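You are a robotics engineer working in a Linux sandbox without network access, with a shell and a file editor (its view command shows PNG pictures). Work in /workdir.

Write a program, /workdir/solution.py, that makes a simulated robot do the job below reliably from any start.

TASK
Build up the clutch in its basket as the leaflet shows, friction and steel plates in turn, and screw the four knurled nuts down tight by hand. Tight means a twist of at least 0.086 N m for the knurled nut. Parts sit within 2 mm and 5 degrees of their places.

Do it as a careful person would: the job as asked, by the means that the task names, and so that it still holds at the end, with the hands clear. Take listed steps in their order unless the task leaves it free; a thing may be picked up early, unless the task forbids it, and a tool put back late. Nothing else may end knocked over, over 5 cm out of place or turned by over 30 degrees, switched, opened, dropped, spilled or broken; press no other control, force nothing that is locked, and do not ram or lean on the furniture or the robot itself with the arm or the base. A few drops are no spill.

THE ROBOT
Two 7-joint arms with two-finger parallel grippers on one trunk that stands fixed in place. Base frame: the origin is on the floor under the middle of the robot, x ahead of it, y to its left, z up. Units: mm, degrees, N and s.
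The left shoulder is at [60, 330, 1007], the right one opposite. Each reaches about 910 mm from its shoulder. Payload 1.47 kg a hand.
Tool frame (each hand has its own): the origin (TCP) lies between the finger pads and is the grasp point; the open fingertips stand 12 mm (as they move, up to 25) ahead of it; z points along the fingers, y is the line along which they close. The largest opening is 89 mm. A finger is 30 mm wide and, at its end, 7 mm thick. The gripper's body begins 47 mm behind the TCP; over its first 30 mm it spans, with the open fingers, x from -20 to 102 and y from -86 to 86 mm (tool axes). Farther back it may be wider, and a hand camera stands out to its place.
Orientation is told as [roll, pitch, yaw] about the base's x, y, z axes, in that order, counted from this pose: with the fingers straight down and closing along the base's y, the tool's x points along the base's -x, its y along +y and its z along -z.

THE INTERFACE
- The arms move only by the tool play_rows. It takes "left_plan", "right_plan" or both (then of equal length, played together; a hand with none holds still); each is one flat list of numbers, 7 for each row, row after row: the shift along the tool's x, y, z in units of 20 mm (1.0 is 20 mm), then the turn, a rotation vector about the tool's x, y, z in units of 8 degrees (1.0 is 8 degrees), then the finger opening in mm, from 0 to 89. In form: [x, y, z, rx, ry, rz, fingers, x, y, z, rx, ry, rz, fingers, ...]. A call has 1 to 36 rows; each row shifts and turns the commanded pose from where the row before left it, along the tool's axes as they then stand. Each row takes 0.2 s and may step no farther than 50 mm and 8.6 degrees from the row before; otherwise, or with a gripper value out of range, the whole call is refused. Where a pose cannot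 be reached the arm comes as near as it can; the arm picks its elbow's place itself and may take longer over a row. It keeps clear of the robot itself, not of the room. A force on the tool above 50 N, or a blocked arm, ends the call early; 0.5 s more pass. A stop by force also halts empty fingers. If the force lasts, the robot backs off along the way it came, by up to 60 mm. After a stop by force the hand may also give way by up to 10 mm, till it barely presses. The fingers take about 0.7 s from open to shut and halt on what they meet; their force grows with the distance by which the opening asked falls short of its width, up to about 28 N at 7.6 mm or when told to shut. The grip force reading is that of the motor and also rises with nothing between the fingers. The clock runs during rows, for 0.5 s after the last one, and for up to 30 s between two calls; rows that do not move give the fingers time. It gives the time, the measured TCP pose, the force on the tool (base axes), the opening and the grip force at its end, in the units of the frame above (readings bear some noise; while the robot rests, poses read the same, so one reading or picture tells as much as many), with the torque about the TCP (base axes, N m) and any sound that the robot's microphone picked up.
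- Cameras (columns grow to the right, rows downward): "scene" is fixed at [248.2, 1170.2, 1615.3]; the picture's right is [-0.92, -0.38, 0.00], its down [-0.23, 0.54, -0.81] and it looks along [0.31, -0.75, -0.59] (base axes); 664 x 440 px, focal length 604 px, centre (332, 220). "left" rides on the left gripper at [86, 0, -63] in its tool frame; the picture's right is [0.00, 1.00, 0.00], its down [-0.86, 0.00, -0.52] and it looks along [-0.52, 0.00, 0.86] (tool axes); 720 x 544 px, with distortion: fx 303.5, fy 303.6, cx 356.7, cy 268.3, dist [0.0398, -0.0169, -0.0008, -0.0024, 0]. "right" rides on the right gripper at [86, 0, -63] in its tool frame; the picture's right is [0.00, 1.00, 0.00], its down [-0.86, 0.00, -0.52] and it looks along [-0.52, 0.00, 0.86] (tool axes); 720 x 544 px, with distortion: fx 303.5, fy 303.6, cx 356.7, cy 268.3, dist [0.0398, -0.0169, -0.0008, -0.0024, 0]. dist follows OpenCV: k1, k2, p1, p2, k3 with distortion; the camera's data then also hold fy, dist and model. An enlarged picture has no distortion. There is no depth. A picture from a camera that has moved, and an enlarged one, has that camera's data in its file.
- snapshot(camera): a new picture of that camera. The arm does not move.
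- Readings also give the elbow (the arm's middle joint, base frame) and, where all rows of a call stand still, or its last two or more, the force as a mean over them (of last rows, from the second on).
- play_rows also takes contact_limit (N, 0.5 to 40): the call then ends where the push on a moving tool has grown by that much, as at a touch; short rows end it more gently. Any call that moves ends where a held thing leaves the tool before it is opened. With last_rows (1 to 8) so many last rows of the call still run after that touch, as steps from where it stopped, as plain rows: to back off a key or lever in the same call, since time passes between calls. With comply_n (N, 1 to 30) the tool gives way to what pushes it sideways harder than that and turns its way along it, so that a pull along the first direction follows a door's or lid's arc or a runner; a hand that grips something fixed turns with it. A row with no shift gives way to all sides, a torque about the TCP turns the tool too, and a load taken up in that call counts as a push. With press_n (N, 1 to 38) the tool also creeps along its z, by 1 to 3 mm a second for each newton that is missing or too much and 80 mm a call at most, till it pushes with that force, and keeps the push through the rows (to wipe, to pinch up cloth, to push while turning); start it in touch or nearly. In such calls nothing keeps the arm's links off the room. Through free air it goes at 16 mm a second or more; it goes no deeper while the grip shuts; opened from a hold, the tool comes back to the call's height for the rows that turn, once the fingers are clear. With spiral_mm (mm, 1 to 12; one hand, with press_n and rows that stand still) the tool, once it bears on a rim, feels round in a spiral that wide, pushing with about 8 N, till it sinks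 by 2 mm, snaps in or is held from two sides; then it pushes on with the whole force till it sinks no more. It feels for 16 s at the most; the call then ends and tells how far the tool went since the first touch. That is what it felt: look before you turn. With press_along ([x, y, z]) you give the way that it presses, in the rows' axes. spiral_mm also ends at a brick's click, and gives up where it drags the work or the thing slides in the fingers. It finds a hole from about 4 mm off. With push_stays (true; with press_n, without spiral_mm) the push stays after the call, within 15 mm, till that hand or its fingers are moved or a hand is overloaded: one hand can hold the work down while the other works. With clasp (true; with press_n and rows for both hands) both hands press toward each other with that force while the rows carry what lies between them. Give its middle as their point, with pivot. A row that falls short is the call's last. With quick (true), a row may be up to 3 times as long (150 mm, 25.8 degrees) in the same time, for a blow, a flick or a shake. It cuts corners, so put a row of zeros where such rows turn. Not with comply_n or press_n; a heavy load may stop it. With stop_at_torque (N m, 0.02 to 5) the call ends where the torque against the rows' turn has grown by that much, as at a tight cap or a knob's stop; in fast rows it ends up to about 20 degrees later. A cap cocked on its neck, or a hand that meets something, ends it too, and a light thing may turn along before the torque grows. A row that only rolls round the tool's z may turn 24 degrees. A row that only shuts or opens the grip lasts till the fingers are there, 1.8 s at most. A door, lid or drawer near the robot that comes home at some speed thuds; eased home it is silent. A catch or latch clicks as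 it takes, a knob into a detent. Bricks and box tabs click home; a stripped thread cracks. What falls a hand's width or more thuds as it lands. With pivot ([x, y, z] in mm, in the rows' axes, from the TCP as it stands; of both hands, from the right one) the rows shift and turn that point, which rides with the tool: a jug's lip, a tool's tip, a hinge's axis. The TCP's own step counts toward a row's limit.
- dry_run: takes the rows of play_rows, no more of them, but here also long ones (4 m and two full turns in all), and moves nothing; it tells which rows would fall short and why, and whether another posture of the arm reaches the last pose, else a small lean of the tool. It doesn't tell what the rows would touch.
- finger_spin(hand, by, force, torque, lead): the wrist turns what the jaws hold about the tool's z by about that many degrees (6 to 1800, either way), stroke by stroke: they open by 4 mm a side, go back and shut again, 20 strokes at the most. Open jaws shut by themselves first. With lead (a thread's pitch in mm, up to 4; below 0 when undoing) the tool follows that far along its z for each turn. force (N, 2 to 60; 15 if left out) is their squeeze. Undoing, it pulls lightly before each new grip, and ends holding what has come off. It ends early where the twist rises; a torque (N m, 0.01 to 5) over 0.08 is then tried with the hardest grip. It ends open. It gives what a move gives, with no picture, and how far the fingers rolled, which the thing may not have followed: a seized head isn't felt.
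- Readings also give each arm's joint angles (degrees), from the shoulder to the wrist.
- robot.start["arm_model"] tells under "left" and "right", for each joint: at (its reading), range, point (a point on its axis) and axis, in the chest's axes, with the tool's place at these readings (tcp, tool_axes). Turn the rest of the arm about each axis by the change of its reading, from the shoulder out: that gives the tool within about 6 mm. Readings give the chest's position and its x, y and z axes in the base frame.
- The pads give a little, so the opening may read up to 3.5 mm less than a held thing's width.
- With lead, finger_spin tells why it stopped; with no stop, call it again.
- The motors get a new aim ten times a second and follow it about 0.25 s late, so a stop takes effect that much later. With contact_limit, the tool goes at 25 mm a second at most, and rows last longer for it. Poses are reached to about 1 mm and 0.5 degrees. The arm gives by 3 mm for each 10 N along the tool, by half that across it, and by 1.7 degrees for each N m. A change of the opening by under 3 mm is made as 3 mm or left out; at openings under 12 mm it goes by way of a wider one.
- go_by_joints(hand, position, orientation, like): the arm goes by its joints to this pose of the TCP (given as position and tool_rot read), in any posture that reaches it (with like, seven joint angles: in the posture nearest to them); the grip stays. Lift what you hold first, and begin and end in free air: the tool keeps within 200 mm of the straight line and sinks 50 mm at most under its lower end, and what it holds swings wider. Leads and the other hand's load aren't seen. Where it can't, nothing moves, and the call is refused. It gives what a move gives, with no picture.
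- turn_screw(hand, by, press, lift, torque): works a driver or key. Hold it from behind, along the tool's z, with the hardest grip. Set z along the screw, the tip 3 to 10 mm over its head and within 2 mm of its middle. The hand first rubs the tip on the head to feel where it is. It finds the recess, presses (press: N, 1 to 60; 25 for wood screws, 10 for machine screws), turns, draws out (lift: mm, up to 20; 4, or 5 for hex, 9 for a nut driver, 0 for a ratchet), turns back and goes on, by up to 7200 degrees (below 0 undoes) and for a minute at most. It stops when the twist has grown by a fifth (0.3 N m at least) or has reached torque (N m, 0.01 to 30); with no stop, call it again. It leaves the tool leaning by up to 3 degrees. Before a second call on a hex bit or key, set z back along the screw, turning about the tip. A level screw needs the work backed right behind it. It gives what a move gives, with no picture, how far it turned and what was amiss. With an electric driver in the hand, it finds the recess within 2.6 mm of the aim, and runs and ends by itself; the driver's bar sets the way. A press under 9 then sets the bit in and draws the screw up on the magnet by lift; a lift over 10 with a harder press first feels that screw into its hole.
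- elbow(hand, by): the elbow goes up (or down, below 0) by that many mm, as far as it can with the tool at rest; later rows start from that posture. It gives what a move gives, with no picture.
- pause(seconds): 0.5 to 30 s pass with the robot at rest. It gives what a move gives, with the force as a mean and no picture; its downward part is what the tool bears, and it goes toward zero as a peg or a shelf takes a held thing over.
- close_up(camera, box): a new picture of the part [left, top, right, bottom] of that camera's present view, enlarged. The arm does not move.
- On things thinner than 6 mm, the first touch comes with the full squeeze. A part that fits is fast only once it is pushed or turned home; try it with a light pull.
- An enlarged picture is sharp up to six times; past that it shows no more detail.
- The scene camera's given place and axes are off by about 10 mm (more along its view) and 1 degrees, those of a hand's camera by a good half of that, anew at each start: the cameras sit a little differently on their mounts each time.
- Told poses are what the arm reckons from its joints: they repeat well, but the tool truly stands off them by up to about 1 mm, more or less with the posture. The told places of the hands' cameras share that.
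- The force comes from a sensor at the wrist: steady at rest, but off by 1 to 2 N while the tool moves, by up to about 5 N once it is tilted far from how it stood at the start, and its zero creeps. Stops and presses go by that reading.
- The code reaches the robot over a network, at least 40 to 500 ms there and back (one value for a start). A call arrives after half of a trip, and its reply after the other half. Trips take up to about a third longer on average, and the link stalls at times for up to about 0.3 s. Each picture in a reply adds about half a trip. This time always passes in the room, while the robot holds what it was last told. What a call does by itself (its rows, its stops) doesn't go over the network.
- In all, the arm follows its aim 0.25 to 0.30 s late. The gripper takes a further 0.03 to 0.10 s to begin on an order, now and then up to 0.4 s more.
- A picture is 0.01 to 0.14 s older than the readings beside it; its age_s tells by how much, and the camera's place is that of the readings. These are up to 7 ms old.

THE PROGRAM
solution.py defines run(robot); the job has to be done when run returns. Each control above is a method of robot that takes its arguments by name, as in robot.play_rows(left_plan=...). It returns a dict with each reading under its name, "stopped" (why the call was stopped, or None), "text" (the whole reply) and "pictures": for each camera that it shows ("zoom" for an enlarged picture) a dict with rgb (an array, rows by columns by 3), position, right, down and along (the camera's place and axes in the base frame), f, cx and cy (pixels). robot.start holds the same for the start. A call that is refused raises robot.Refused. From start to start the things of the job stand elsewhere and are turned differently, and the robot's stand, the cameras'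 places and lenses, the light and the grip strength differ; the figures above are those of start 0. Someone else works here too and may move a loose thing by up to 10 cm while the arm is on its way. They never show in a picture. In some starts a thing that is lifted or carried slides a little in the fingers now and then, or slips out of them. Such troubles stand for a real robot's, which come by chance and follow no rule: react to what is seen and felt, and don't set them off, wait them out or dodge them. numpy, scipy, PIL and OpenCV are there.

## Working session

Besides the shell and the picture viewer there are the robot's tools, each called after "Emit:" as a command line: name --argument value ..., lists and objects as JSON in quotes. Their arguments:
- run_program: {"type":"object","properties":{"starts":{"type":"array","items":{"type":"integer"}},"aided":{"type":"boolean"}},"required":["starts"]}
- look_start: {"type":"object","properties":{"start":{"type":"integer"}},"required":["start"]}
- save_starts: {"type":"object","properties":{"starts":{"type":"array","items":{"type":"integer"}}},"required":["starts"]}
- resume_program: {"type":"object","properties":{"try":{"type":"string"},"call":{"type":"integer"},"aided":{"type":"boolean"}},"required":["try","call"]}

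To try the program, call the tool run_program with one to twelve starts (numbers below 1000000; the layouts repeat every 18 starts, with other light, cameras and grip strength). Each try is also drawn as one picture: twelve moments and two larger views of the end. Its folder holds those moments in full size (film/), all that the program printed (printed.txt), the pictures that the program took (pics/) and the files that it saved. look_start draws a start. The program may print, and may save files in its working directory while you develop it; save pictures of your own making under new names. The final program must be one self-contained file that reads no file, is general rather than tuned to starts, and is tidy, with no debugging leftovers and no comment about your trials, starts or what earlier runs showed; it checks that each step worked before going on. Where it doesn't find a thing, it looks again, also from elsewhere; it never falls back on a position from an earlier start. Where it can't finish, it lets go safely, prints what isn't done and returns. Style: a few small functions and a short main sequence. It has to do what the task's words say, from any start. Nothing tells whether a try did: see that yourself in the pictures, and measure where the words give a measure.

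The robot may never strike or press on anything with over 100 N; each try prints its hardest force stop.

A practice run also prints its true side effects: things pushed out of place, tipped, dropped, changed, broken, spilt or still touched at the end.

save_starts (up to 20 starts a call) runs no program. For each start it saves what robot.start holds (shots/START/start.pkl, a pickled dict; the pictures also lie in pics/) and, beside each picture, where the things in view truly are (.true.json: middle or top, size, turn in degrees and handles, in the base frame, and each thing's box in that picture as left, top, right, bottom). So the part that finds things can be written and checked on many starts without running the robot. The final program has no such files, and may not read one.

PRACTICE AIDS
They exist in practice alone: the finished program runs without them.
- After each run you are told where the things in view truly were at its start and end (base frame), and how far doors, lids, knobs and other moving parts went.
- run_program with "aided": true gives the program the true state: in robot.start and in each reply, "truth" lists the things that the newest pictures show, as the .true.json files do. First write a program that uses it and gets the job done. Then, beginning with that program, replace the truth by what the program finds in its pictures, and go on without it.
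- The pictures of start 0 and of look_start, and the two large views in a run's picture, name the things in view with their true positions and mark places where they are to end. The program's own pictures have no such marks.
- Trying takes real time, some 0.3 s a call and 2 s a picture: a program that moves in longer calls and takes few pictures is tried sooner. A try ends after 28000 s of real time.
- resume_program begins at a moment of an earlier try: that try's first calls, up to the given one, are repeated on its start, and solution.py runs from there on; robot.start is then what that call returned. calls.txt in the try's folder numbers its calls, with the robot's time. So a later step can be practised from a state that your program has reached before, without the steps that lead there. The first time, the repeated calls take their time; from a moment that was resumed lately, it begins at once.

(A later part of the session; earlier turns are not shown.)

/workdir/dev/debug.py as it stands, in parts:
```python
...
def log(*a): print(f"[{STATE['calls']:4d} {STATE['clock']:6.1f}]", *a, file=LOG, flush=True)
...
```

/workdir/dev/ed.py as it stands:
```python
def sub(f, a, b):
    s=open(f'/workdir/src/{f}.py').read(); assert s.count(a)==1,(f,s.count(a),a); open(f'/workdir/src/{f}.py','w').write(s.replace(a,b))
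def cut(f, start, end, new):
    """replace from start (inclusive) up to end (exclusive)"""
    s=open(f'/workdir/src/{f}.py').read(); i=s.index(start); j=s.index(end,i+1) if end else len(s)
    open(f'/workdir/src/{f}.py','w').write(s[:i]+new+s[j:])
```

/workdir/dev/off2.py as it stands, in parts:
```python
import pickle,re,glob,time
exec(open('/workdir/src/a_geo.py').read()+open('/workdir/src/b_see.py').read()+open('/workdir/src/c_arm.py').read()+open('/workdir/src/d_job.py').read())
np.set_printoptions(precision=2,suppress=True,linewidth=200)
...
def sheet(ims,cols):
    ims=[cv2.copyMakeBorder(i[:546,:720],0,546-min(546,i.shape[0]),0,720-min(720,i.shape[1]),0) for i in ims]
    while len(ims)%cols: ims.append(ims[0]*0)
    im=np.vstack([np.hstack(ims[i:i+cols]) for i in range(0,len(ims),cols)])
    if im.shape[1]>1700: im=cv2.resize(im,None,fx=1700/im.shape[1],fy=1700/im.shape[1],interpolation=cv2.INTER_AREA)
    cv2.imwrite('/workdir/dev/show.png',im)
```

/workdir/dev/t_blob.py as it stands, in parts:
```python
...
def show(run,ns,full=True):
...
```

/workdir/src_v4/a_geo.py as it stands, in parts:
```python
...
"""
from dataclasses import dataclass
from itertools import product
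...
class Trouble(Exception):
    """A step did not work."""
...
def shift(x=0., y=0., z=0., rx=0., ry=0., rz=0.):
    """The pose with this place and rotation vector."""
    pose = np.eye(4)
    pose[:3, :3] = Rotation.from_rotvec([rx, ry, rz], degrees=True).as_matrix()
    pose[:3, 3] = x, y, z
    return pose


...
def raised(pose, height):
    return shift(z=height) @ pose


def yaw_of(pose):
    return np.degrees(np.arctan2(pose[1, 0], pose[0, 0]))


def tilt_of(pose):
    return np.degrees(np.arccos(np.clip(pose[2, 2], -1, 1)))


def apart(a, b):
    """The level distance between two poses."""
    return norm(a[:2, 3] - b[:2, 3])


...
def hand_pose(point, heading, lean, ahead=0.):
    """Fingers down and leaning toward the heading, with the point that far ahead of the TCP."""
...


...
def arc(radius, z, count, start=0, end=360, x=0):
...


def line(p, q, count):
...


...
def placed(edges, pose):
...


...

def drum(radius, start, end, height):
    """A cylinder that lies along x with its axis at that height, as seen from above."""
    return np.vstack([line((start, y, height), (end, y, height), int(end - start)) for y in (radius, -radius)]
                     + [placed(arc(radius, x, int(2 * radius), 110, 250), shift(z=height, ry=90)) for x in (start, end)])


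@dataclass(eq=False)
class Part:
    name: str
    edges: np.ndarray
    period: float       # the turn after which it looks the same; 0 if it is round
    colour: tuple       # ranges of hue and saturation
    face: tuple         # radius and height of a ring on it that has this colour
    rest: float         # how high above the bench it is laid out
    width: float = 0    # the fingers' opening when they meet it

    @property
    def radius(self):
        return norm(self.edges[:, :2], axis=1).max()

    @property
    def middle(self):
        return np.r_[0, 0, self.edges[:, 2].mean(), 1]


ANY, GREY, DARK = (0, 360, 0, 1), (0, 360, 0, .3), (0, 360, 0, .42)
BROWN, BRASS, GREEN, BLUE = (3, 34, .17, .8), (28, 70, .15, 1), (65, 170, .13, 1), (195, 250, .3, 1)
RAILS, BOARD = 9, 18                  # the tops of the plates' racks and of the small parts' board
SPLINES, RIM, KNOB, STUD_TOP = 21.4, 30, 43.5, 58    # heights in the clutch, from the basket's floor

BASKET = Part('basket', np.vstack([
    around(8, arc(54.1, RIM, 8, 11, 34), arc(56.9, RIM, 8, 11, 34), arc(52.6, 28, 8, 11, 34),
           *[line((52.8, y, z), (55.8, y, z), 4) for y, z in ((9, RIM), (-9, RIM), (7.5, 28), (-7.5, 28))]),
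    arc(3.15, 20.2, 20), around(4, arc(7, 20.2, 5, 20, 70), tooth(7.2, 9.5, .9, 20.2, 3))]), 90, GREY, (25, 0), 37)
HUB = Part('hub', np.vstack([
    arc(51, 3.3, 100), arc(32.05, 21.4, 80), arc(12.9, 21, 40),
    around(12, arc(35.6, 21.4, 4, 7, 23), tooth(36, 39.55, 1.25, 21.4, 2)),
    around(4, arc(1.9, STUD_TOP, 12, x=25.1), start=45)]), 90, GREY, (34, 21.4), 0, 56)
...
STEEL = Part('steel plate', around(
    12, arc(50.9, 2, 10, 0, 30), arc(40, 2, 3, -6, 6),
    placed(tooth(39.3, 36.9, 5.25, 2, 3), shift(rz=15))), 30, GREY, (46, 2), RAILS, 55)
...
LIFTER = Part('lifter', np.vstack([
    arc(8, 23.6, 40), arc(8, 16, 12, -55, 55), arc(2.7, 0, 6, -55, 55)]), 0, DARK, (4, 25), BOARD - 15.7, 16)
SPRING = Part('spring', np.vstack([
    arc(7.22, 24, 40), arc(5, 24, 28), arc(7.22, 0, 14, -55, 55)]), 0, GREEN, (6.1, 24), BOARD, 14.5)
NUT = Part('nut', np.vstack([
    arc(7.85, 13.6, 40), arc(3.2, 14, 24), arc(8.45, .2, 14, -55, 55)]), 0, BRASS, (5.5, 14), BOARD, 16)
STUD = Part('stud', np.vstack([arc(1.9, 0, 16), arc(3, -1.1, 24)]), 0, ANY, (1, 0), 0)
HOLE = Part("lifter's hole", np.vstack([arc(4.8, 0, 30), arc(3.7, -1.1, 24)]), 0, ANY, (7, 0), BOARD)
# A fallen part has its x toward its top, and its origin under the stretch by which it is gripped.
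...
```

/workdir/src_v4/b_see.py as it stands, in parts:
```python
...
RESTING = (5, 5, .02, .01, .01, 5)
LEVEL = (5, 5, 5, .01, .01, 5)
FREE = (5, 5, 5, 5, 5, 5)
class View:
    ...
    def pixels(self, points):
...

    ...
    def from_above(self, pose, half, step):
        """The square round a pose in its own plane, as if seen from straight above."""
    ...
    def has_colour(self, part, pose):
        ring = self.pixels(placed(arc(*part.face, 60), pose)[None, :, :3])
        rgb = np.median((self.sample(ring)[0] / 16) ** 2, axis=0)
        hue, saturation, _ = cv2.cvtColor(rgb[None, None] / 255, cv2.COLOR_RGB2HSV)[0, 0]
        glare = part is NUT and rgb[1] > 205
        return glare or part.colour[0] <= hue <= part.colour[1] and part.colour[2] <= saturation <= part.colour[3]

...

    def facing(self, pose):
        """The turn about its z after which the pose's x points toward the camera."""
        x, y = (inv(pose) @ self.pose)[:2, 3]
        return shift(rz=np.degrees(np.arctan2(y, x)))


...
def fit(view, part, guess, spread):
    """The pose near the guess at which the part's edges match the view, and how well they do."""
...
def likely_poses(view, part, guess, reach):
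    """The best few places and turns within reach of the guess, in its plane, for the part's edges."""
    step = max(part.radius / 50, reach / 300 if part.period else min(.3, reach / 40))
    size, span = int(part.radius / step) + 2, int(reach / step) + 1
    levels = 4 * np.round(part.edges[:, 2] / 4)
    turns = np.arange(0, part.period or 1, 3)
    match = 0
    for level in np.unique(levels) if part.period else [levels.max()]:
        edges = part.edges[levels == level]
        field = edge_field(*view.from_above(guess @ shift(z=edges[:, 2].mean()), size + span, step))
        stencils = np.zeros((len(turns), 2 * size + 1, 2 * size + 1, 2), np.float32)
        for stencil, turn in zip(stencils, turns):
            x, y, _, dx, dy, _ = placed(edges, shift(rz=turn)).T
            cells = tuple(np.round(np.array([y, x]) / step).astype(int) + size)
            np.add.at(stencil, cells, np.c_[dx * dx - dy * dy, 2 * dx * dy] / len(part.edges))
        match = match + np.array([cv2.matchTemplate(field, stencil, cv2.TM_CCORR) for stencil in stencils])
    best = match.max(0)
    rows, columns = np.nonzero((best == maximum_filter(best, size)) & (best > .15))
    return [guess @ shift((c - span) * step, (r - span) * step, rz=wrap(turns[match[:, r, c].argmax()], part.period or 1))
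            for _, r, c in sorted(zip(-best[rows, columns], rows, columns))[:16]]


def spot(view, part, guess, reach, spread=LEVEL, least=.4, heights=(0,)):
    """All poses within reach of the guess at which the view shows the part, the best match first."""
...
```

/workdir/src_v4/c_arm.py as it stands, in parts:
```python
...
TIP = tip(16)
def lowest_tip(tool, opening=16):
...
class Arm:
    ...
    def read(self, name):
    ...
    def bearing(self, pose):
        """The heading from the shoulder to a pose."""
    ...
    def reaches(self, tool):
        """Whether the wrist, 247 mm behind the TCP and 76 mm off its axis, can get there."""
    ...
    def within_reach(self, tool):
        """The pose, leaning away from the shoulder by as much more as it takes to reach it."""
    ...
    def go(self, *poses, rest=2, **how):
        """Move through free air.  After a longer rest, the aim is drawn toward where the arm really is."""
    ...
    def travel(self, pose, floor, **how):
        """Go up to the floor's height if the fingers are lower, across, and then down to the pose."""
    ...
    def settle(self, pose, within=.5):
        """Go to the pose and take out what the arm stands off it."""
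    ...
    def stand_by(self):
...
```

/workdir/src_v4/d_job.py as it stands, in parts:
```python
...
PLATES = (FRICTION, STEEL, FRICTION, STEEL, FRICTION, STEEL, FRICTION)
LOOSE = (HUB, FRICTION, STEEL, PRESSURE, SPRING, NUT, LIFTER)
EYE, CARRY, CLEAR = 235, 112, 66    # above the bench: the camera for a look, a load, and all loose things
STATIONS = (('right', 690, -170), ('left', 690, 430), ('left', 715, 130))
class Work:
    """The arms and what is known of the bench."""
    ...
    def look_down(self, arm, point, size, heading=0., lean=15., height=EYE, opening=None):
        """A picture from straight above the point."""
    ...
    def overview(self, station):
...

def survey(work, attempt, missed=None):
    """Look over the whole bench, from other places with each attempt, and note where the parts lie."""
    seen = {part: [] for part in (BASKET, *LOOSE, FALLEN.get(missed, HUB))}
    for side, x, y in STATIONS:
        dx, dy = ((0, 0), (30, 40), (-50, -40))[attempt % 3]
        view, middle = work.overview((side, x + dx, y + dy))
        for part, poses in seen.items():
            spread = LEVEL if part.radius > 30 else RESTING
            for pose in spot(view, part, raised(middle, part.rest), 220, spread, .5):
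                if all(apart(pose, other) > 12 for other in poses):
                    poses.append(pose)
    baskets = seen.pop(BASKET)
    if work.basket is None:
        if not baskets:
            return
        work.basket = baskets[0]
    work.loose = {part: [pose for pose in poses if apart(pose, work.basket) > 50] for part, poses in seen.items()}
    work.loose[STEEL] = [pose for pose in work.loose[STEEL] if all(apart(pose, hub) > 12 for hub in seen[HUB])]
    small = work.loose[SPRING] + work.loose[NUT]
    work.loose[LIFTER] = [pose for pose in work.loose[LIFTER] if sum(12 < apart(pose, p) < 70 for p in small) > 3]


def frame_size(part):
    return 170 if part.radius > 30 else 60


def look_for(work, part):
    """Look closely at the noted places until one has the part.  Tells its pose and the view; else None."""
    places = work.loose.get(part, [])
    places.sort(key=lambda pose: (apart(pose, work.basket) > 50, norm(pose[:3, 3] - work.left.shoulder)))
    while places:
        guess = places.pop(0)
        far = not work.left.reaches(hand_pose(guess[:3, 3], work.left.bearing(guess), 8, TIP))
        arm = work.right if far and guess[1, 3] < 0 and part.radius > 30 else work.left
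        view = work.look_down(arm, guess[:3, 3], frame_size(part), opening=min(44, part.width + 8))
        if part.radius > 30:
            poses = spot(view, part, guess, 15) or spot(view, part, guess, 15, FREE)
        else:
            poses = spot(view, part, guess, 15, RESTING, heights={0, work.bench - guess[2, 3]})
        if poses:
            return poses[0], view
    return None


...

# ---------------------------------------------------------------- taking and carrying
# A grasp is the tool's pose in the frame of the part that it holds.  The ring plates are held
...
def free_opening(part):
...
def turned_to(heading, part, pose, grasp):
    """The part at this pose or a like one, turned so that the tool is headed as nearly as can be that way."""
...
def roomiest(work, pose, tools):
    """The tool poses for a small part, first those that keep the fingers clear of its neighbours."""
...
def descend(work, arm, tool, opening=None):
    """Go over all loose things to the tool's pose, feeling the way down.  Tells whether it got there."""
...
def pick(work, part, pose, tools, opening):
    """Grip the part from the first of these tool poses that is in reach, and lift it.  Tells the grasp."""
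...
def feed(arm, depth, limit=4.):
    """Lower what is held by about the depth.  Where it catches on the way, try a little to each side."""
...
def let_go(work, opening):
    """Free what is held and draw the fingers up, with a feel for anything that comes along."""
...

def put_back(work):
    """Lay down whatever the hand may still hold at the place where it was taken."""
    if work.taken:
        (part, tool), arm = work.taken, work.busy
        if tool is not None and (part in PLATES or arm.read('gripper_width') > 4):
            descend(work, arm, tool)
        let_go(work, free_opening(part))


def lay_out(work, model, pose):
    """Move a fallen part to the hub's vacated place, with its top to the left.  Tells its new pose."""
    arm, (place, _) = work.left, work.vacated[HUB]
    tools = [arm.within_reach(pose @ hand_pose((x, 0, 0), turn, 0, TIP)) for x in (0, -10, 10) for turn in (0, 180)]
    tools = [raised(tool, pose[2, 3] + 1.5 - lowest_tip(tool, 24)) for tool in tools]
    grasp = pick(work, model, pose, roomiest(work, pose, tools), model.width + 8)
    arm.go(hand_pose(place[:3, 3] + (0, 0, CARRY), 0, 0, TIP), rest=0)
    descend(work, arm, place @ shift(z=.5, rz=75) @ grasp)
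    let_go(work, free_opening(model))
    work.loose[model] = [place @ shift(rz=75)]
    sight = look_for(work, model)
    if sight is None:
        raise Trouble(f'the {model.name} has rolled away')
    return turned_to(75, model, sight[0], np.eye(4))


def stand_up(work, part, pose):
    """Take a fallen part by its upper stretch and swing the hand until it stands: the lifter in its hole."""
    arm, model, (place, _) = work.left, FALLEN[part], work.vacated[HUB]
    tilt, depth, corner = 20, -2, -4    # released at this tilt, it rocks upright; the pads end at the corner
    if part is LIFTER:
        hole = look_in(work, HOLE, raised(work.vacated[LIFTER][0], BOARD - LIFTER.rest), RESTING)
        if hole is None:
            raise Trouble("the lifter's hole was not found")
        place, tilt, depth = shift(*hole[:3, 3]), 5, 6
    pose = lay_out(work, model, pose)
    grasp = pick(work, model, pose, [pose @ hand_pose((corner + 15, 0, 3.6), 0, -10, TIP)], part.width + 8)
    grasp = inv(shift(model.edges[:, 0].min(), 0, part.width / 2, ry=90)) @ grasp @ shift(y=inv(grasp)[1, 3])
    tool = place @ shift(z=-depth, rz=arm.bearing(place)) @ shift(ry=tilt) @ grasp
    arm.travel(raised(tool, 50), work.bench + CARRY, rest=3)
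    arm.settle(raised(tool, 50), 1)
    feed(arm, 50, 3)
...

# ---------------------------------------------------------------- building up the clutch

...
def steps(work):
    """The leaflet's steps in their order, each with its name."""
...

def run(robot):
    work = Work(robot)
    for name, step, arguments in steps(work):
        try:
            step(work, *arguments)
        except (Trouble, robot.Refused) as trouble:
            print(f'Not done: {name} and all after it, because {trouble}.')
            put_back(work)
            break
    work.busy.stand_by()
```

```bash
cd /workdir; cat dev/ed.py; python3 - <<'E'
exec(open('/workdir/dev/ed.py').read())
cut('a_geo','def drum(','@dataclass','''def drum(radius, start, end):
    """The edges of a cylinder round z that show from above when it lies with its -x side up."""
    return np.vstack([line((0, y, start), (0, y, end), int(end - start)) for y in (radius, -radius)]
                     + [arc(radius, z, int(2 * radius), 110, 250) for z in (start, end)])


''')
sub('a_geo','''    width: float = 0    # the fingers' opening when they meet it
''','''    width: float = 0    # the fingers' opening when they meet it
    posture: np.ndarray = None    # of a fallen part: the upright part's pose in its frame
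''')
sub('a_geo','''        return np.r_[0, 0, self.edges[:, 2].mean(), 1]
''','''        return np.r_[0, 0, self.edges[:, 2].mean(), 1]

    def fallen(self, posture, period, *edges):
        """The part upside down, or on its side with its top toward x and the origin under its thickest stretch."""
        return replace(self, name=f'fallen {self.name}', edges=placed(np.vstack(edges), posture),
                       period=period, face=(5, 12), posture=posture)
''')
sub('a_geo','import dataclass','import dataclass, replace')
sub('a_geo','from dataclasses','from contextlib import suppress\nfrom dataclasses')
s=open('src/a_geo.py').read(); s=s[:s.index('HOLE = Part(')]+'''WOOD = Part('board', arc(11, 0, 8), 0, (15, 55, .3, 1), (11, 0), BOARD)    # a spot of it, round a small part
FALLEN = {
    LIFTER: (LIFTER.fallen(shift(-20, 0, 8, ry=90), 360, drum(8, 16, 24), drum(2.7, 0, 16)),
             LIFTER.fallen(shift(-19, 0, 2.6, ry=72), 360, drum(8, 16, 24), drum(2.7, 0, 16)),
             LIFTER.fallen(shift(z=24, ry=180), 0, arc(8, 16, 40), arc(2.7, .5, 16))),
    SPRING: (SPRING.fallen(shift(-12, 0, 7.2, ry=90), 180, drum(7.2, 0, 24)),),
    NUT: (NUT.fallen(shift(-7, 0, 8.4, ry=92), 360, drum(8.45, 0, 2), drum(7.8, 2, 14)),
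          NUT.fallen(shift(z=14, ry=180), 0, arc(8.45, 0, 40), arc(3.2, 0, 24)))}
'''
open('src/a_geo.py','w').write(s)
sub('b_see','glare = part is NUT and rgb[1] > 205','glare = part.colour is BRASS and rgb[1] > 205')
sub('b_see','''    def facing(self, pose):''','''    def patches(self, part, middle, reach):
        """The places within reach where a small patch, compared with the bench, has a small part's colour."""
        image, shown = self.from_above(middle, reach, 1.)
        r, g, b = np.moveaxis(2 * np.log((image + 1) / np.median(image[shown], axis=0)), 2, 0)
        mask = np.float32(shown & {LIFTER: (g < -.35) & (r - g < .3) & (b - g > .08),
                                   SPRING: (g - r > .2) & (g - b > .15),
                                   NUT: (g - b > .55) & (r - g > .1)}[part])
        share = cv2.GaussianBlur(mask, (0, 0), 4) - cv2.GaussianBlur(mask, (0, 0), 12)
        rows, columns = np.nonzero((share == maximum_filter(share, 27)) & (share > .3))
        return [middle @ shift(c - reach, r - reach) for r, c in zip(rows, columns)]

    def facing(self, pose):''')
sub('b_see','turns = np.arange(0, part.period or 1, 3)','turns = np.arange(0, part.period or 1, 3 if part.radius > 30 else 6)')
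cut('d_job','def survey(','def frame_size','''def survey(work, attempt, missed=None):
    """Look over the whole bench, from other places with each attempt, and note where the parts lie."""
    seen, patches = {part: [] for part in (BASKET, *LOOSE)}, []
    for side, x, y in STATIONS:
        dx, dy = ((0, 0), (30, 40), (-50, -40))[attempt % 3]
        view, middle = work.overview((side, x + dx, y + dy))
        for part, poses in seen.items():
            spread = LEVEL if part.radius > 30 else RESTING
            note(poses, spot(view, part, raised(middle, part.rest), 220, spread, .5))
        if missed in FALLEN:
            patches += [raised(pose, missed.rest - BOARD) for pose in view.patches(missed, raised(middle, BOARD), 220)]
    if work.basket is None:
        if not seen[BASKET]:
            return
        work.basket = seen[BASKET][0]
    work.loose = {part: [pose for pose in seen[part] if apart(pose, work.basket) > 50] for part in LOOSE}
    work.loose[STEEL] = [pose for pose in work.loose[STEEL] if all(apart(pose, hub) > 12 for hub in seen[HUB])]
    small = work.loose[SPRING] + work.loose[NUT]
    work.loose[LIFTER] = [pose for pose in work.loose[LIFTER] if sum(12 < apart(pose, p) < 70 for p in small) > 3]
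    if patches:
        note(work.loose[missed], [pose for pose in patches if 70 < apart(pose, work.basket) < 420])


def note(places, poses):
    for pose in poses:
        if all(apart(pose, other) > 12 for other in places):
            places.append(pose)


''')
cut('d_job','def look_for(','# ---------------------------------------------------------------- taking','''def posture_of(work, view, part, guess):
    """How a small part near the guess rests: the model that matches best, and its pose; None if none does."""
    wood = view.has_colour(WOOD, guess)
    ground = shift(*guess[:2, 3], work.bench + BOARD * wood)
    upright = guess if wood or apart(guess, work.basket) < 50 else ground
    fits = [(model, *fit(view, model, pose @ shift(rz=flip), RESTING))
            for model, near in [(part, upright)] + [(model, ground) for model in FALLEN[part]]
            for pose in spot(view, model, near, 18, RESTING)[:1] for flip in (0, 180)]
    return max(fits, key=lambda result: result[2] + .1 * (result[0] is part))[:2] if fits else None


def look_at(work, part, guess):
    """A close look for the part near the guess.  Tells its model, its pose and the view; else None."""
    far = not work.left.reaches(hand_pose(guess[:3, 3], work.left.bearing(guess), 8, TIP))
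    if far and part in FALLEN and apart(guess, work.basket) > 50:
        return None
    arm = work.right if far and guess[1, 3] < 0 else work.left
    view = work.look_down(arm, guess[:3, 3], frame_size(part), opening=min(44, part.width + 8))
    if part in FALLEN:
        sight = posture_of(work, view, part, guess)
        return sight and (*sight, view)
    poses = spot(view, part, guess, 15) or spot(view, part, guess, 15, FREE)
    return (part, poses[0], view) if poses else None


def find(work, part):
    """A loose part's pose and the view of it.  One that has fallen over is first turned up."""
    for attempt in range(5):
        places, sight = work.loose[part], None
        places.sort(key=lambda pose: (apart(pose, work.basket) > 50, norm(pose[:3, 3] - work.left.shoulder)))
        while places and not sight:
            sight = look_at(work, part, places.pop(0))
        if not sight:
            survey(work, attempt, part)
        elif sight[0] is part:
            return sight[1:]
        else:
            turn_up(work, part, *sight[:2])
    raise Trouble(f'no {part.name} was found')


''')
cut('d_job','def put_back(','# ---------------------------------------------------------------- building','''def put_back(work):
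    """Lay down whatever the hand may still hold at the place where it was taken."""
    if work.taken:
        (part, tool), arm = work.taken, work.busy
        with suppress(Trouble):
            if tool is not None and (part in PLATES or arm.read('gripper_width') > 4):
                descend(work, arm, tool)
        with suppress(Trouble):
            let_go(work, free_opening(part))


def lay_out(work, part, model, pose):
    """Move a fallen part to the hub's vacated place, with its top to the left.  Tells its model and pose there."""
    arm, (place, _) = work.left, work.vacated[HUB]
    tools = [arm.within_reach(pose @ hand_pose((x, 0, 0), turn, 0, TIP)) for x in (0, -7, 7) for turn in (0, 180)]
    tools = [raised(tool, pose[2, 3] + 2 - lowest_tip(tool, 24)) for tool in tools]
    grasp = pick(work, model, pose, roomiest(work, pose, tools), model.width + 8)
    arm.go(hand_pose(place[:3, 3] + (0, 0, CARRY), 0, 0, TIP), rest=0)
    descend(work, arm, place @ shift(z=.5, rz=75) @ grasp)
    let_go(work, free_opening(model))
    sight = look_at(work, part, place)
    if not sight or sight[0] is part:
        raise Trouble(f'the {model.name} does not lie as it was put')
    return sight[0], turned_to(75, *sight[:2], np.eye(4))


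def turn_up(work, part, model, pose):
    """Give a fallen part most of a quarter turn toward upright and let it rock the rest of the way.

    The lifter cannot stand on its stem, so it is hung in a spring."""
    arm, (place, _) = work.left, work.vacated[HUB]
    model, pose = lay_out(work, part, model, pose)
    drop = 2
    if part is LIFTER and model.period:
        place, drop = raised(find(work, SPRING)[0], 8), 7
    grasp = inv(model.posture) @ pick(work, model, pose, [pose @ hand_pose((6, 0, 3.6), 0, -10, TIP)], part.width + 8)
    tilt = max(0, tilt_of(model.posture) - 80)
    goal = shift(*place[:3, 3], rz=arm.bearing(place)) @ shift(z=drop + 8 * np.sin(np.radians(tilt)), ry=tilt)
    above = raised(goal @ grasp @ shift(y=inv(grasp)[1, 3]), 50)
    arm.go(hand_pose((*place[:2, 3], work.bench + CARRY), arm.bearing(place), 0, TIP), rest=0)
    arm.travel(above, work.bench + CARRY, rest=3)
    arm.settle(above, .7)
    feed(arm, 50, 3)
    let_go(work, free_opening(part))
    work.loose[part].append(place)


''')
cut('d_job','def run(robot)','    work.busy.stand_by()','''def run(robot):
    work = Work(robot)
    for name, step, arguments in steps(work):
        try:
            step(work, *arguments)
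        except (Trouble, robot.Refused) as trouble:
            print(f'Not done: {name} and all after it, because {trouble}.')
            break
    with suppress(Trouble, robot.Refused):
        put_back(work)
    ''')
E
tail -16 src/d_job.py
cat > dev/t_post.py <<'E'
exec(open('/workdir/dev/off2.py').read())
import sys
class W: pass
def test(run,n,part,guess,bench):
    w=W(); w.bench=bench; w.basket=shift(785,160,776); v=view(run,n); t=time.time()
    wood=v.has_colour(WOOD,guess); ground=shift(*guess[:2,3],bench+BOARD*wood)
    sc=[]
    for m,near in [(part,guess if wood else ground)]+[(m,ground) for m in FALLEN[part]]:
        p=spot(v,m,near,18,RESTING,0.)
        sc.append([int(100*fit(v,m,p[0]@shift(rz=f),RESTING)[1]) for f in (0,180)][:1+(m.period==360)] if p else None)
    return wood,sc,round(time.time()-t,1)
P={'lifter':LIFTER,'spring':SPRING,'nut':NUT}
for f in sorted(sum([glob.glob(f'runs/{a}*/log.txt') for a in sys.argv[1:]],[])):
    run=f.split('/')[1]; s=open(f).read()
    b=re.search(r'find_mount \[.*?\] \[ *\S+ +\S+ +(\S+)',s)
    if not b: continue
    bench=float(b.group(1))-9
    for n,fal,name,x,y,z in re.findall(r'spot v(\d+) (fallen )?(lifter|spring|nut) \[array\(\[ *(\S+) *, *(\S+) *, *(\S+) *,',s):
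        g=shift(float(x),float(y),bench+P[name].rest)
        if apart(g,shift(785,160))<60: continue
        print(run,n,fal+name,int(float(z)),*test(run,int(n),P[name],g,bench),flush=True)
E
python3 dev/t_post.py 032
```

```text
def sub(f, a, b):
    s=open(f'/workdir/src/{f}.py').read(); assert s.count(a)==1,(f,s.count(a),a); open(f'/workdir/src/{f}.py','w').write(s.replace(a,b))
def cut(f, start, end, new):
    """replace from start (inclusive) up to end (exclusive)"""
    s=open(f'/workdir/src/{f}.py').read(); i=s.index(start); j=s.index(end,i+1) if end else len(s)
    open(f'/workdir/src/{f}.py','w').write(s[:i]+new+s[j:])
    for name, step in (('spring', fit_spring), ('nut', fit_nut), ('final tightening', retighten)):
        for number, top in enumerate(stud_tops(work), 1):
            yield f'{name} {number}', step, (top,)


def run(robot):
    work = Work(robot)
    for name, step, arguments in steps(work):
        try:
            step(work, *arguments)
        except (Trouble, robot.Refused) as trouble:
            print(f'Not done: {name} and all after it, because {trouble}.')
            break
    with suppress(Trouble, robot.Refused):
        put_back(work)
        work.busy.stand_by()
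032_start0 25 lifter 741 True [[89], [9, 8], [13, 9], [71]] 1.2
032_start0 31 fallen lifter 739 False [[14], [35, 18], [52, 22], [18]] 1.2
032_start0 42 fallen lifter 739 False [[15], [39, 19], [52, 26], [20]] 1.2
032_start0 52 spring 757 True [[74], [11]] 0.4
032_start0 58 fallen spring 739 False [[23], [55]] 0.4
032_start0 60 fallen spring 739 False [[27], [56]] 0.4
032_start0 61 spring 739 False [[67], [15]] 0.4
032_start0 62 spring 739 False [[70], [15]] 0.4
032_start0 67 nut 757 True [[66], [38, 16], [36]] 0.9
032_start0 74 fallen nut 757 False [[27], [45, 18], [60]] 0.8
032_start0 79 fallen nut 739 False [[11], [60, 20], [24]] 0.9
032_start14 25 lifter 741 True [[87], [8, 11], [12, 10], [71]] 1.2
032_start14 33 fallen lifter 739 False [[16], [54, 39], [22, 17], [19]] 1.2
032_start14 36 fallen lifter 739 False [[12], [64, 48], [21, 9], [15]] 1.2
032_start3 25 lifter 741 True [[68], [14, 11], [11, 10], [71]] 1.2
032_start3 36 fallen lifter 739 False [[12], [44, 60], [27, 40], [19]] 1.2
032_start3 39 fallen lifter 738 False [[14], [62, 49], [37, 11], [14]] 1.2
032_start3 49 fallen lifter 739 False [[16], [65, 49], [35, 11], [14]] 1.2
032_start3 52 fallen lifter 739 False [[15], [66, 51], [36, 9], [14]] 1.2
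032_start3 59 spring 757 True [[56], [10]] 0.4
032_start3 65 fallen spring 739 False [[29], [42]] 0.4
032_start3 73 nut 757 True [[50], [48, 17], [39]] 0.9
032_start3 79 fallen nut 739 False [[27], [42, 32], [31]] 0.8
032_start3 81 fallen nut 738 False [[31], [61, 53], [30]] 0.8
032_start3 85 fallen nut 757 False [[27], [62, 56], [38]] 0.8
032_start3 87 fallen nut 739 False [[29], [54, 37], [31]] 0.8
```

```bash
cd /workdir; cat > dev/t2.py <<'E'
exec(open('/workdir/dev/off2.py').read())
ims=[]
for run,n,m,x,y,z in (('032_start3',73,FALLEN[NUT][0],605.8,103.2,757.06),('032_start3',73,NUT,605.8,103.2,757.06),('032_start3',79,FALLEN[NUT][0],605.9,257.1,739.06),('032_start3',81,FALLEN[NUT][0],605.4,205.1,739.06),('032_start3',65,FALLEN[SPRING][0],635,238,739.06),('032_start0',31,FALLEN[LIFTER][1],600,260,739.66),('032_start3',39,FALLEN[LIFTER][0],602,206,739.06),('032_start0',74,FALLEN[NUT][1],591,239,739.66),('032_start0',67,NUT,607.5,121.2,757.66)):
    v=view(run,n); p=spot(v,m,shift(x,y,z),18,RESTING,0.)[0]; p,s=max([fit(v,m,p@shift(rz=f),RESTING) for f in (0,180)],key=lambda r:r[1])
    if not m.period: p=p@v.facing(p)
    c=v.pixels((p@m.middle)[:3]).astype(int); im=cv2.resize(v.rgb[:,:,::-1],None,fx=2,fy=2,interpolation=cv2.INTER_CUBIC)
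    for u in v.pixels(placed(m.edges,p)[:,:3]): cv2.circle(im,tuple(((u*2+.5)*16).astype(int).tolist()),20,(0,0,255),-1,cv2.LINE_AA,4)
    im=cv2.getRectSubPix(im,(560,546),(float(2*c[0]),float(2*c[1]))); cv2.putText(im,f'{s:.2f}',(5,20),0,.7,(0,0,255),2); ims.append(im)
cv2.imwrite('dev/show.png',np.vstack([np.hstack(ims[i:i+3]) for i in (0,3,6)]))
E
python3 dev/t2.py
```

```text
(no output)
```

View /workdir/dev/show.png

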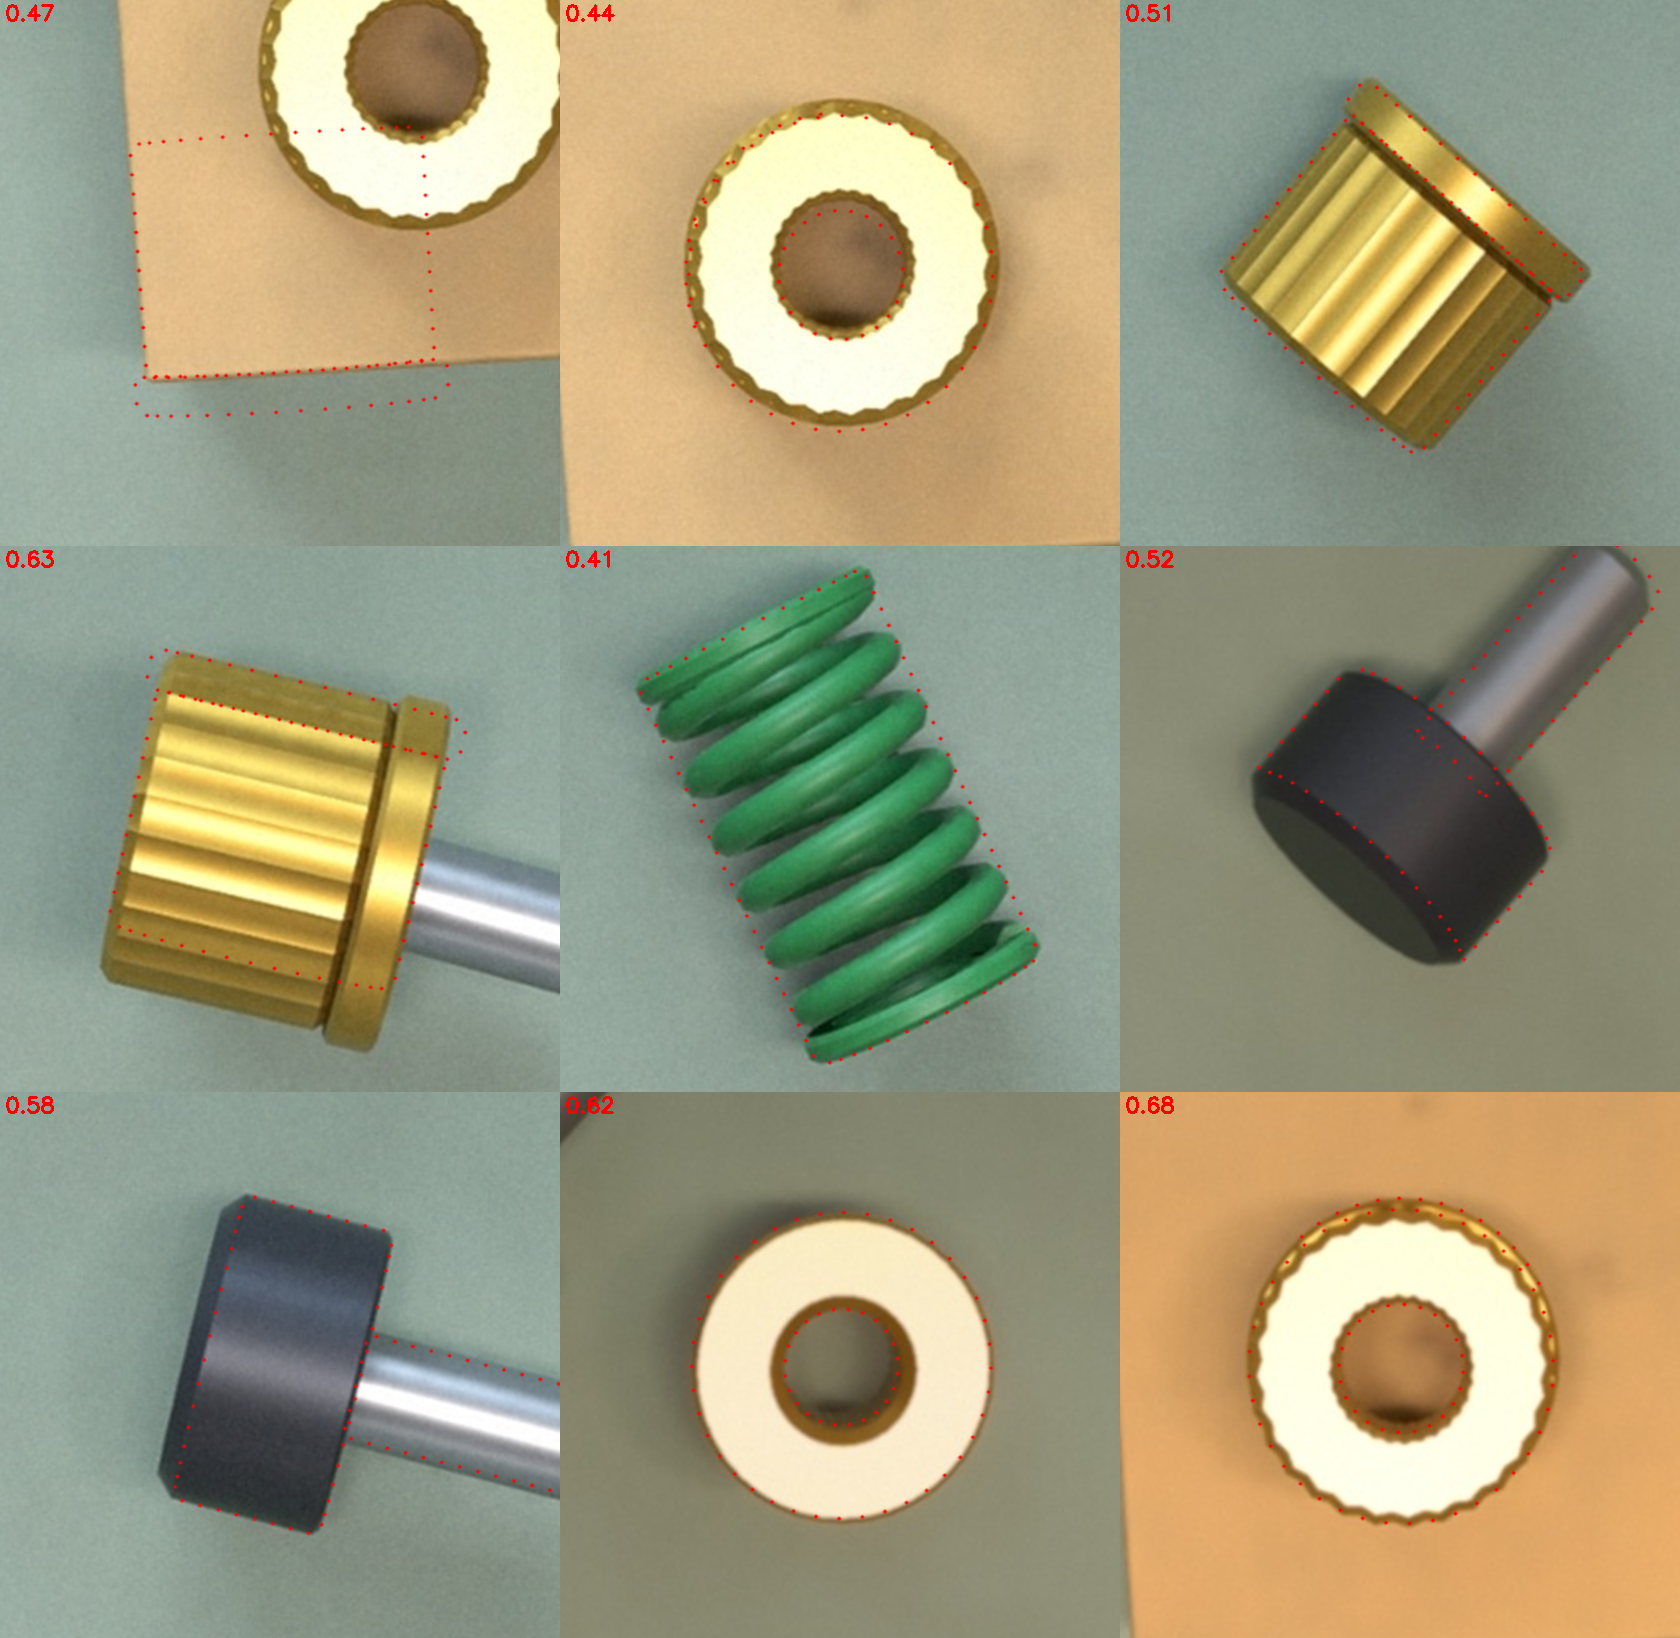

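```bash
cd /workdir; cat > dev/t3.py <<'E'
exec(open('/workdir/dev/off2.py').read())
items={'look':[],'hand':[],'seat':[]}
for f in sorted(glob.glob('runs/029*/log.txt')):
    run=f.split('/')[1]; s=open(f).read()
    for n,x,y,z in re.findall(r'spot v(\d+) nut \[array\(\[ *(\S+) *, *(\S+) *, *(\S+) *,',s):
        g=shift(float(x),float(y),float(z)); items['seat' if apart(g,shift(785,160))<60 else 'look'].append((view(run,int(n)),g))
    for n,x,y,z in re.findall(r'in_hand v(\d+) nut \[ *(\S+) +(\S+) +(\S+) ',s):
        items['hand'].append((view(run,int(n)),shift(float(x),float(y),float(z))))
print({k:len(v) for k,v in items.items()})
for name,e in (('old',[arc(7.85,13.6,40),arc(3.2,14,24),arc(8.45,.2,14,-55,55)]),
               ('3.6',[arc(7.85,13.6,40),arc(3.6,14,24),arc(8.45,.2,14,-55,55)]),
               ('3.5',[arc(7.85,13.6,40),arc(3.5,14,24),arc(8.45,.2,14,-55,55)]),
               ('3.6 7.95',[arc(7.95,13.6,40),arc(3.6,14,24),arc(8.45,.2,14,-55,55)]),
               ('3.6 7.35',[arc(7.35,14,40),arc(3.6,14,24),arc(8.45,.2,14,-55,55)]),
               ('3.6x2',[arc(7.85,13.6,40),arc(3.6,14,40),arc(8.45,.2,14,-55,55)]),):
    m=replace(NUT,edges=np.vstack(e)); out=[]
    for k,l in items.items():
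        r=[fit(v,m,g,RESTING if k=='look' else LEVEL if k=='seat' else (.1,2,3,.5,1,.01)) for v,g in l]; sc=np.array([s for _,s in r]); d=np.array([p[:3,3]-g[:3,3] for (p,_),(v,g) in zip(r,l)])
        out+=[k,np.percentile(sc,[0,10,50]),d.mean(0),d.std(0)]
    print(name,*out)
E
python3 dev/t3.py
```

```text
{'look': 37, 'hand': 71, 'seat': 28}
old look [0.47 0.51 0.56] [ 0.02 -0.   -0.  ] [0.08 0.07 0.  ] hand [0.43 0.51 0.64] [ 0.05 -0.16 -0.03] [0.18 0.27 0.08] seat [0.49 0.56 0.71] [0.01 0.01 0.89] [0.08 0.06 1.46]
3.6 look [0.4  0.53 0.73] [-0.01 -0.11  0.  ] [0.19 0.22 0.  ] hand [0.42 0.5  0.6 ] [ 0.06 -0.15  0.05] [0.18 0.27 0.22] seat [0.48 0.54 0.65] [-0.01  0.02  0.28] [0.08 0.11 1.74]
3.5 look [0.57 0.6  0.67] [-0.02 -0.12  0.  ] [0.16 0.2  0.  ] hand [0.45 0.49 0.59] [ 0.04 -0.15 -0.09] [0.17 0.26 0.15] seat [0.49 0.53 0.63] [-0.02  0.04  0.85] [0.07 0.13 1.25]
3.6 7.95 look [0.65 0.76 0.82] [-0.06 -0.13  0.  ] [0.21 0.22 0.  ] hand [0.41 0.45 0.56] [ 0.04 -0.15 -0.14] [0.17 0.27 0.28] seat [0.46 0.58 0.69] [-0.03  0.02  0.12] [0.09 0.1  1.  ]
3.6 7.35 look [0.73 0.75 0.87] [-0.07 -0.16  0.  ] [0.22 0.23 0.  ] hand [0.36 0.59 0.67] [ 0.09 -0.13  0.17] [0.18 0.27 0.2 ] seat [0.56 0.58 0.63] [-0.08  0.    1.22] [0.13 0.13 0.48]
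3.6x2 look [0.51 0.57 0.74] [-0.03 -0.15  0.  ] [0.21 0.23 0.  ] hand [0.38 0.52 0.61] [ 0.07 -0.14  0.12] [0.18 0.27 0.31] seat [0.44 0.51 0.67] [-0.02  0.02  0.58] [0.09 0.11 1.89]
```

```bash
cd /workdir; python3 - <<'E'
s=open('dev/t3.py').read()
i=s.index("for name,e in"); j=s.index("    m=replace")
s=s[:i]+"""for name,e in [(f'{a} {b}',[arc(a,14,40),arc(b,14,24),arc(8.45,.2,14,-55,55)]) for a,b in ((7.3,3.55),(7.4,3.55),(7.4,3.65),(7.5,3.6))]+[(f'both {a} {c}',[arc(a,14,30),arc(c,13.4,30),arc(3.6,14,24),arc(8.45,.2,14,-55,55)]) for a,c in ((7.35,7.9),(7.35,8.0),(7.4,7.95))]:
"""+s[j:]
open('dev/t3.py','w').write(s)
E
python3 dev/t3.py
cat > dev/t4.py <<'E'
exec(open('/workdir/dev/off2.py').read())
def ev(m,cases):
    out=[]
    for run,n,x,y,z in cases:
        v=V.setdefault((run,n),None) or view(run,n); V[run,n]=v
        p=spot(v,m,shift(x,y,z),18,RESTING,0.)
        if not p: out.append(None); continue
        r=sorted([fit(v,m,p[0]@shift(rz=f),RESTING) for f in (0,180)],key=lambda r:-r[1]); out.append((int(100*r[0][1]),int(100*r[1][1]),int(yaw_of(r[0][0]))))
    return out
V={}
a,b,c='032_start0','032_start3','032_start14'
nut=[(b,79,605.9,257.1,739.06),(b,81,605.4,205.1,739.06),(b,85,604.5,206,739.06),(b,87,604.7,205.7,739.06),(b,73,605.8,103.2,757.06),(a,79,608,258,739.66),(a,67,607.5,121.2,757.66)]
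for r,l,f,fl in ((7.8,14,2,0),(7.9,13.7,2,0),(7.9,13.7,2.1,3),(8,13.8,2,3),(8,13.8,2,5),(7.9,13.8,2.3,5)):
    e=[drum(8.45,0,f),drum(r,f,l)]+[line((-7.7*np.cos(t),7.7*np.sin(t),3),(-7.7*np.cos(t),7.7*np.sin(t),13),10) for t in np.linspace(-.6,.6,fl)]
    print(r,l,f,fl,ev(NUT.fallen(shift(-7,0,8.3,ry=92),360,*e),nut))
for ro,ri in ((8.45,3.2),(8.45,4),(8.3,4),(8.2,4.1)): print(ro,ri,ev(NUT.fallen(shift(z=14,ry=180),0,arc(ro,0,40),arc(ri,0,24)),[(a,74,591,239,739.66),(a,79,591,239,739.66),nut[0],nut[4],nut[6]]))
sp=[(a,58,636,240,739.66),(a,60,612,216,739.66),(b,65,635,238,739.06),(a,61,609.5,216.4,739.66),(b,59,654,25,757.06)]
for e in ([drum(7.2,0,24)],[drum(7.1,0,24)],[drum(7.2,0,1.2),drum(7.2,22.8,24),drum(7.1,0,24)]): print(ev(SPRING.fallen(shift(-12,0,7.2,ry=90),180,*e),sp))
li=[(b,36,593,262,739.06),(b,39,602,206,739.06),(c,33,591.6,260.5,739.5),(c,36,630.7,211,739.5),(a,31,600,260,739.66),(a,79,600,260,739.66),(b,25,651.8,64,757)]
for r,t in ((2.7,24),(2.85,24),(2.85,25),(3,25)):
  for post in (shift(-20,0,8,ry=90),shift(-19,0,2.7,ry=72)): print(r,t,ev(LIFTER.fallen(post,360,drum(8,16,t),drum(r,0,16)),li))
E
python3 dev/t4.py
```

```text
{'look': 37, 'hand': 71, 'seat': 28}
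7.3 3.55 look [0.65 0.7  0.76] [-0.07 -0.15  0.  ] [0.22 0.24 0.  ] hand [0.43 0.56 0.66] [ 0.1  -0.12  0.26] [0.18 0.27 0.21] seat [0.54 0.56 0.62] [-0.07  0.01  1.67] [0.13 0.13 0.45]
7.4 3.55 look [0.59 0.6  0.66] [-0.06 -0.14 -0.  ] [0.22 0.23 0.  ] hand [0.37 0.57 0.64] [ 0.08 -0.13  0.1 ] [0.17 0.26 0.21] seat [0.44 0.48 0.54] [-0.03  0.02  0.4 ] [0.12 0.14 0.58]
7.4 3.65 look [0.73 0.75 0.78] [-0.07 -0.16 -0.  ] [0.22 0.24 0.  ] hand [0.41 0.61 0.71] [ 0.08 -0.14  0.08] [0.18 0.26 0.16] seat [0.45 0.53 0.61] [-0.1  -0.05  0.29] [0.17 0.16 0.54]
7.5 3.6 look [0.47 0.5  0.56] [-0.04 -0.13 -0.  ] [0.2 0.2 0. ] hand [0.45 0.57 0.64] [ 0.06 -0.14 -0.03] [0.17 0.26 0.18] seat [0.41 0.45 0.5 ] [-0.02  0.03 -0.57] [0.11 0.14 0.88]
both 7.35 7.9 look [0.68 0.75 0.78] [-0.07 -0.15  0.  ] [0.22 0.23 0.  ] hand [0.45 0.56 0.63] [ 0.06 -0.14  0.01] [0.18 0.26 0.18] seat [0.49 0.6  0.72] [-0.07  0.02  0.99] [0.12 0.14 0.76]
both 7.35 8.0 look [0.73 0.76 0.82] [-0.06 -0.15  0.  ] [0.22 0.22 0.  ] hand [0.37 0.55 0.63] [ 0.06 -0.15 -0.07] [0.17 0.26 0.21] seat [0.52 0.59 0.7 ] [-0.08  0.01  0.59] [0.14 0.14 0.44]
both 7.4 7.95 look [0.67 0.73 0.78] [-0.07 -0.14  0.  ] [0.22 0.22 0.  ] hand [0.46 0.52 0.62] [ 0.05 -0.15 -0.11] [0.18 0.26 0.22] seat [0.49 0.59 0.69] [-0.08  0.01  0.43] [0.13 0.14 0.53]
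7.8 14 2 0 [(49, 33, 139), (61, 54, 167), (62, 55, 167), (54, 53, 165), (48, 16, 3), (60, 20, 46), (38, 17, 2)]
7.9 13.7 2 0 [(67, 36, 139), (44, 40, 170), (62, 56, 167), (51, 49, -15), (49, 16, -86), (60, 22, 46), (40, 16, 2)]
7.9 13.7 2.1 3 [(67, 38, 139), (44, 29, -102), (42, 28, -102), (43, 27, -105), (38, 13, -86), (36, 20, -132), (30, 11, 2)]
8 13.8 2 3 [(63, 32, 140), (54, 30, -102), (55, 28, -102), (52, 28, -105), (36, 14, 3), (38, 19, -133), (31, 11, 2)]
8 13.8 2 5 [(62, 36, 140), (54, 30, -102), (57, 34, -102), (58, 30, -105), (32, 10, 3), (32, 17, -133), (26, 10, 2)]
7.9 13.8 2.3 5 [(56, 36, 139), (36, 31, -102), (43, 33, -102), (42, 30, 72), (29, 9, 3), (20, 11, 136), (17, 14, -3)]
8.45 3.2 [(61, 61, 0), (60, 60, 0), (21, 21, 0), (42, 42, 0), (36, 36, 0)]
8.45 4 [(75, 75, 0), (78, 78, 0), (29, 29, 0), (32, 32, 0), (29, 29, 0)]
8.3 4 [(90, 90, 0), (96, 96, 0), (29, 29, 0), (36, 36, 0), (39, 39, 0)]
8.2 4.1 [(100, 100, 0), (100, 100, 0), (24, 24, 0), (37, 37, 0), (40, 40, 0)]
[(56, 56, -2), (58, 58, -104), (41, 41, -153), (15, 15, -115), (10, 10, 3)]
[(59, 59, -2), (67, 66, 75), (43, 43, 26), (14, 14, -106), None]
[(62, 62, -2), (69, 67, -104), (44, 44, -153), (15, 15, -96), (13, 13, -96)]
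2.7 24 [(60, 44, 176), (58, 49, 75), (56, 39, -152), (62, 48, 73), (35, 20, 137), (35, 28, -43), (13, 11, -3)]
2.7 24 [(22, 7, -177), (37, 11, 77), (30, 21, -151), (27, 9, 77), (52, 23, 136), (36, 10, 135), (11, 10, -173)]
2.85 24 [(68, 44, 177), (72, 49, 76), (57, 38, -152), (68, 48, 73), (34, 18, 137), (35, 28, -43), (13, 12, -179)]
2.85 24 [(23, 10, -176), (39, 11, 74), (34, 9, -153), (27, 9, 76), (55, 23, 137), (23, 12, -45), (10, 10, 5)]
2.85 25 [(72, 49, 177), (72, 53, 75), (63, 43, -152), (74, 55, 73), (42, 17, 137), (58, 39, 136), (13, 9, 31)]
2.85 25 [(40, 23, 175), (41, 23, 74), (35, 18, -153), (24, 10, 76), (57, 23, 137), (23, 13, -46), (13, 11, -171)]
3 25 [(77, 48, 177), (85, 33, 75), (75, 42, -152), (79, 55, 74), (45, 18, 137), (58, 38, 136), (13, 10, 7)]
3 25 [(40, 11, 176), (53, 20, 75), (45, 17, -152), (40, 20, 73), (59, 22, 137), (23, 13, 143), (12, 12, 1)]
```

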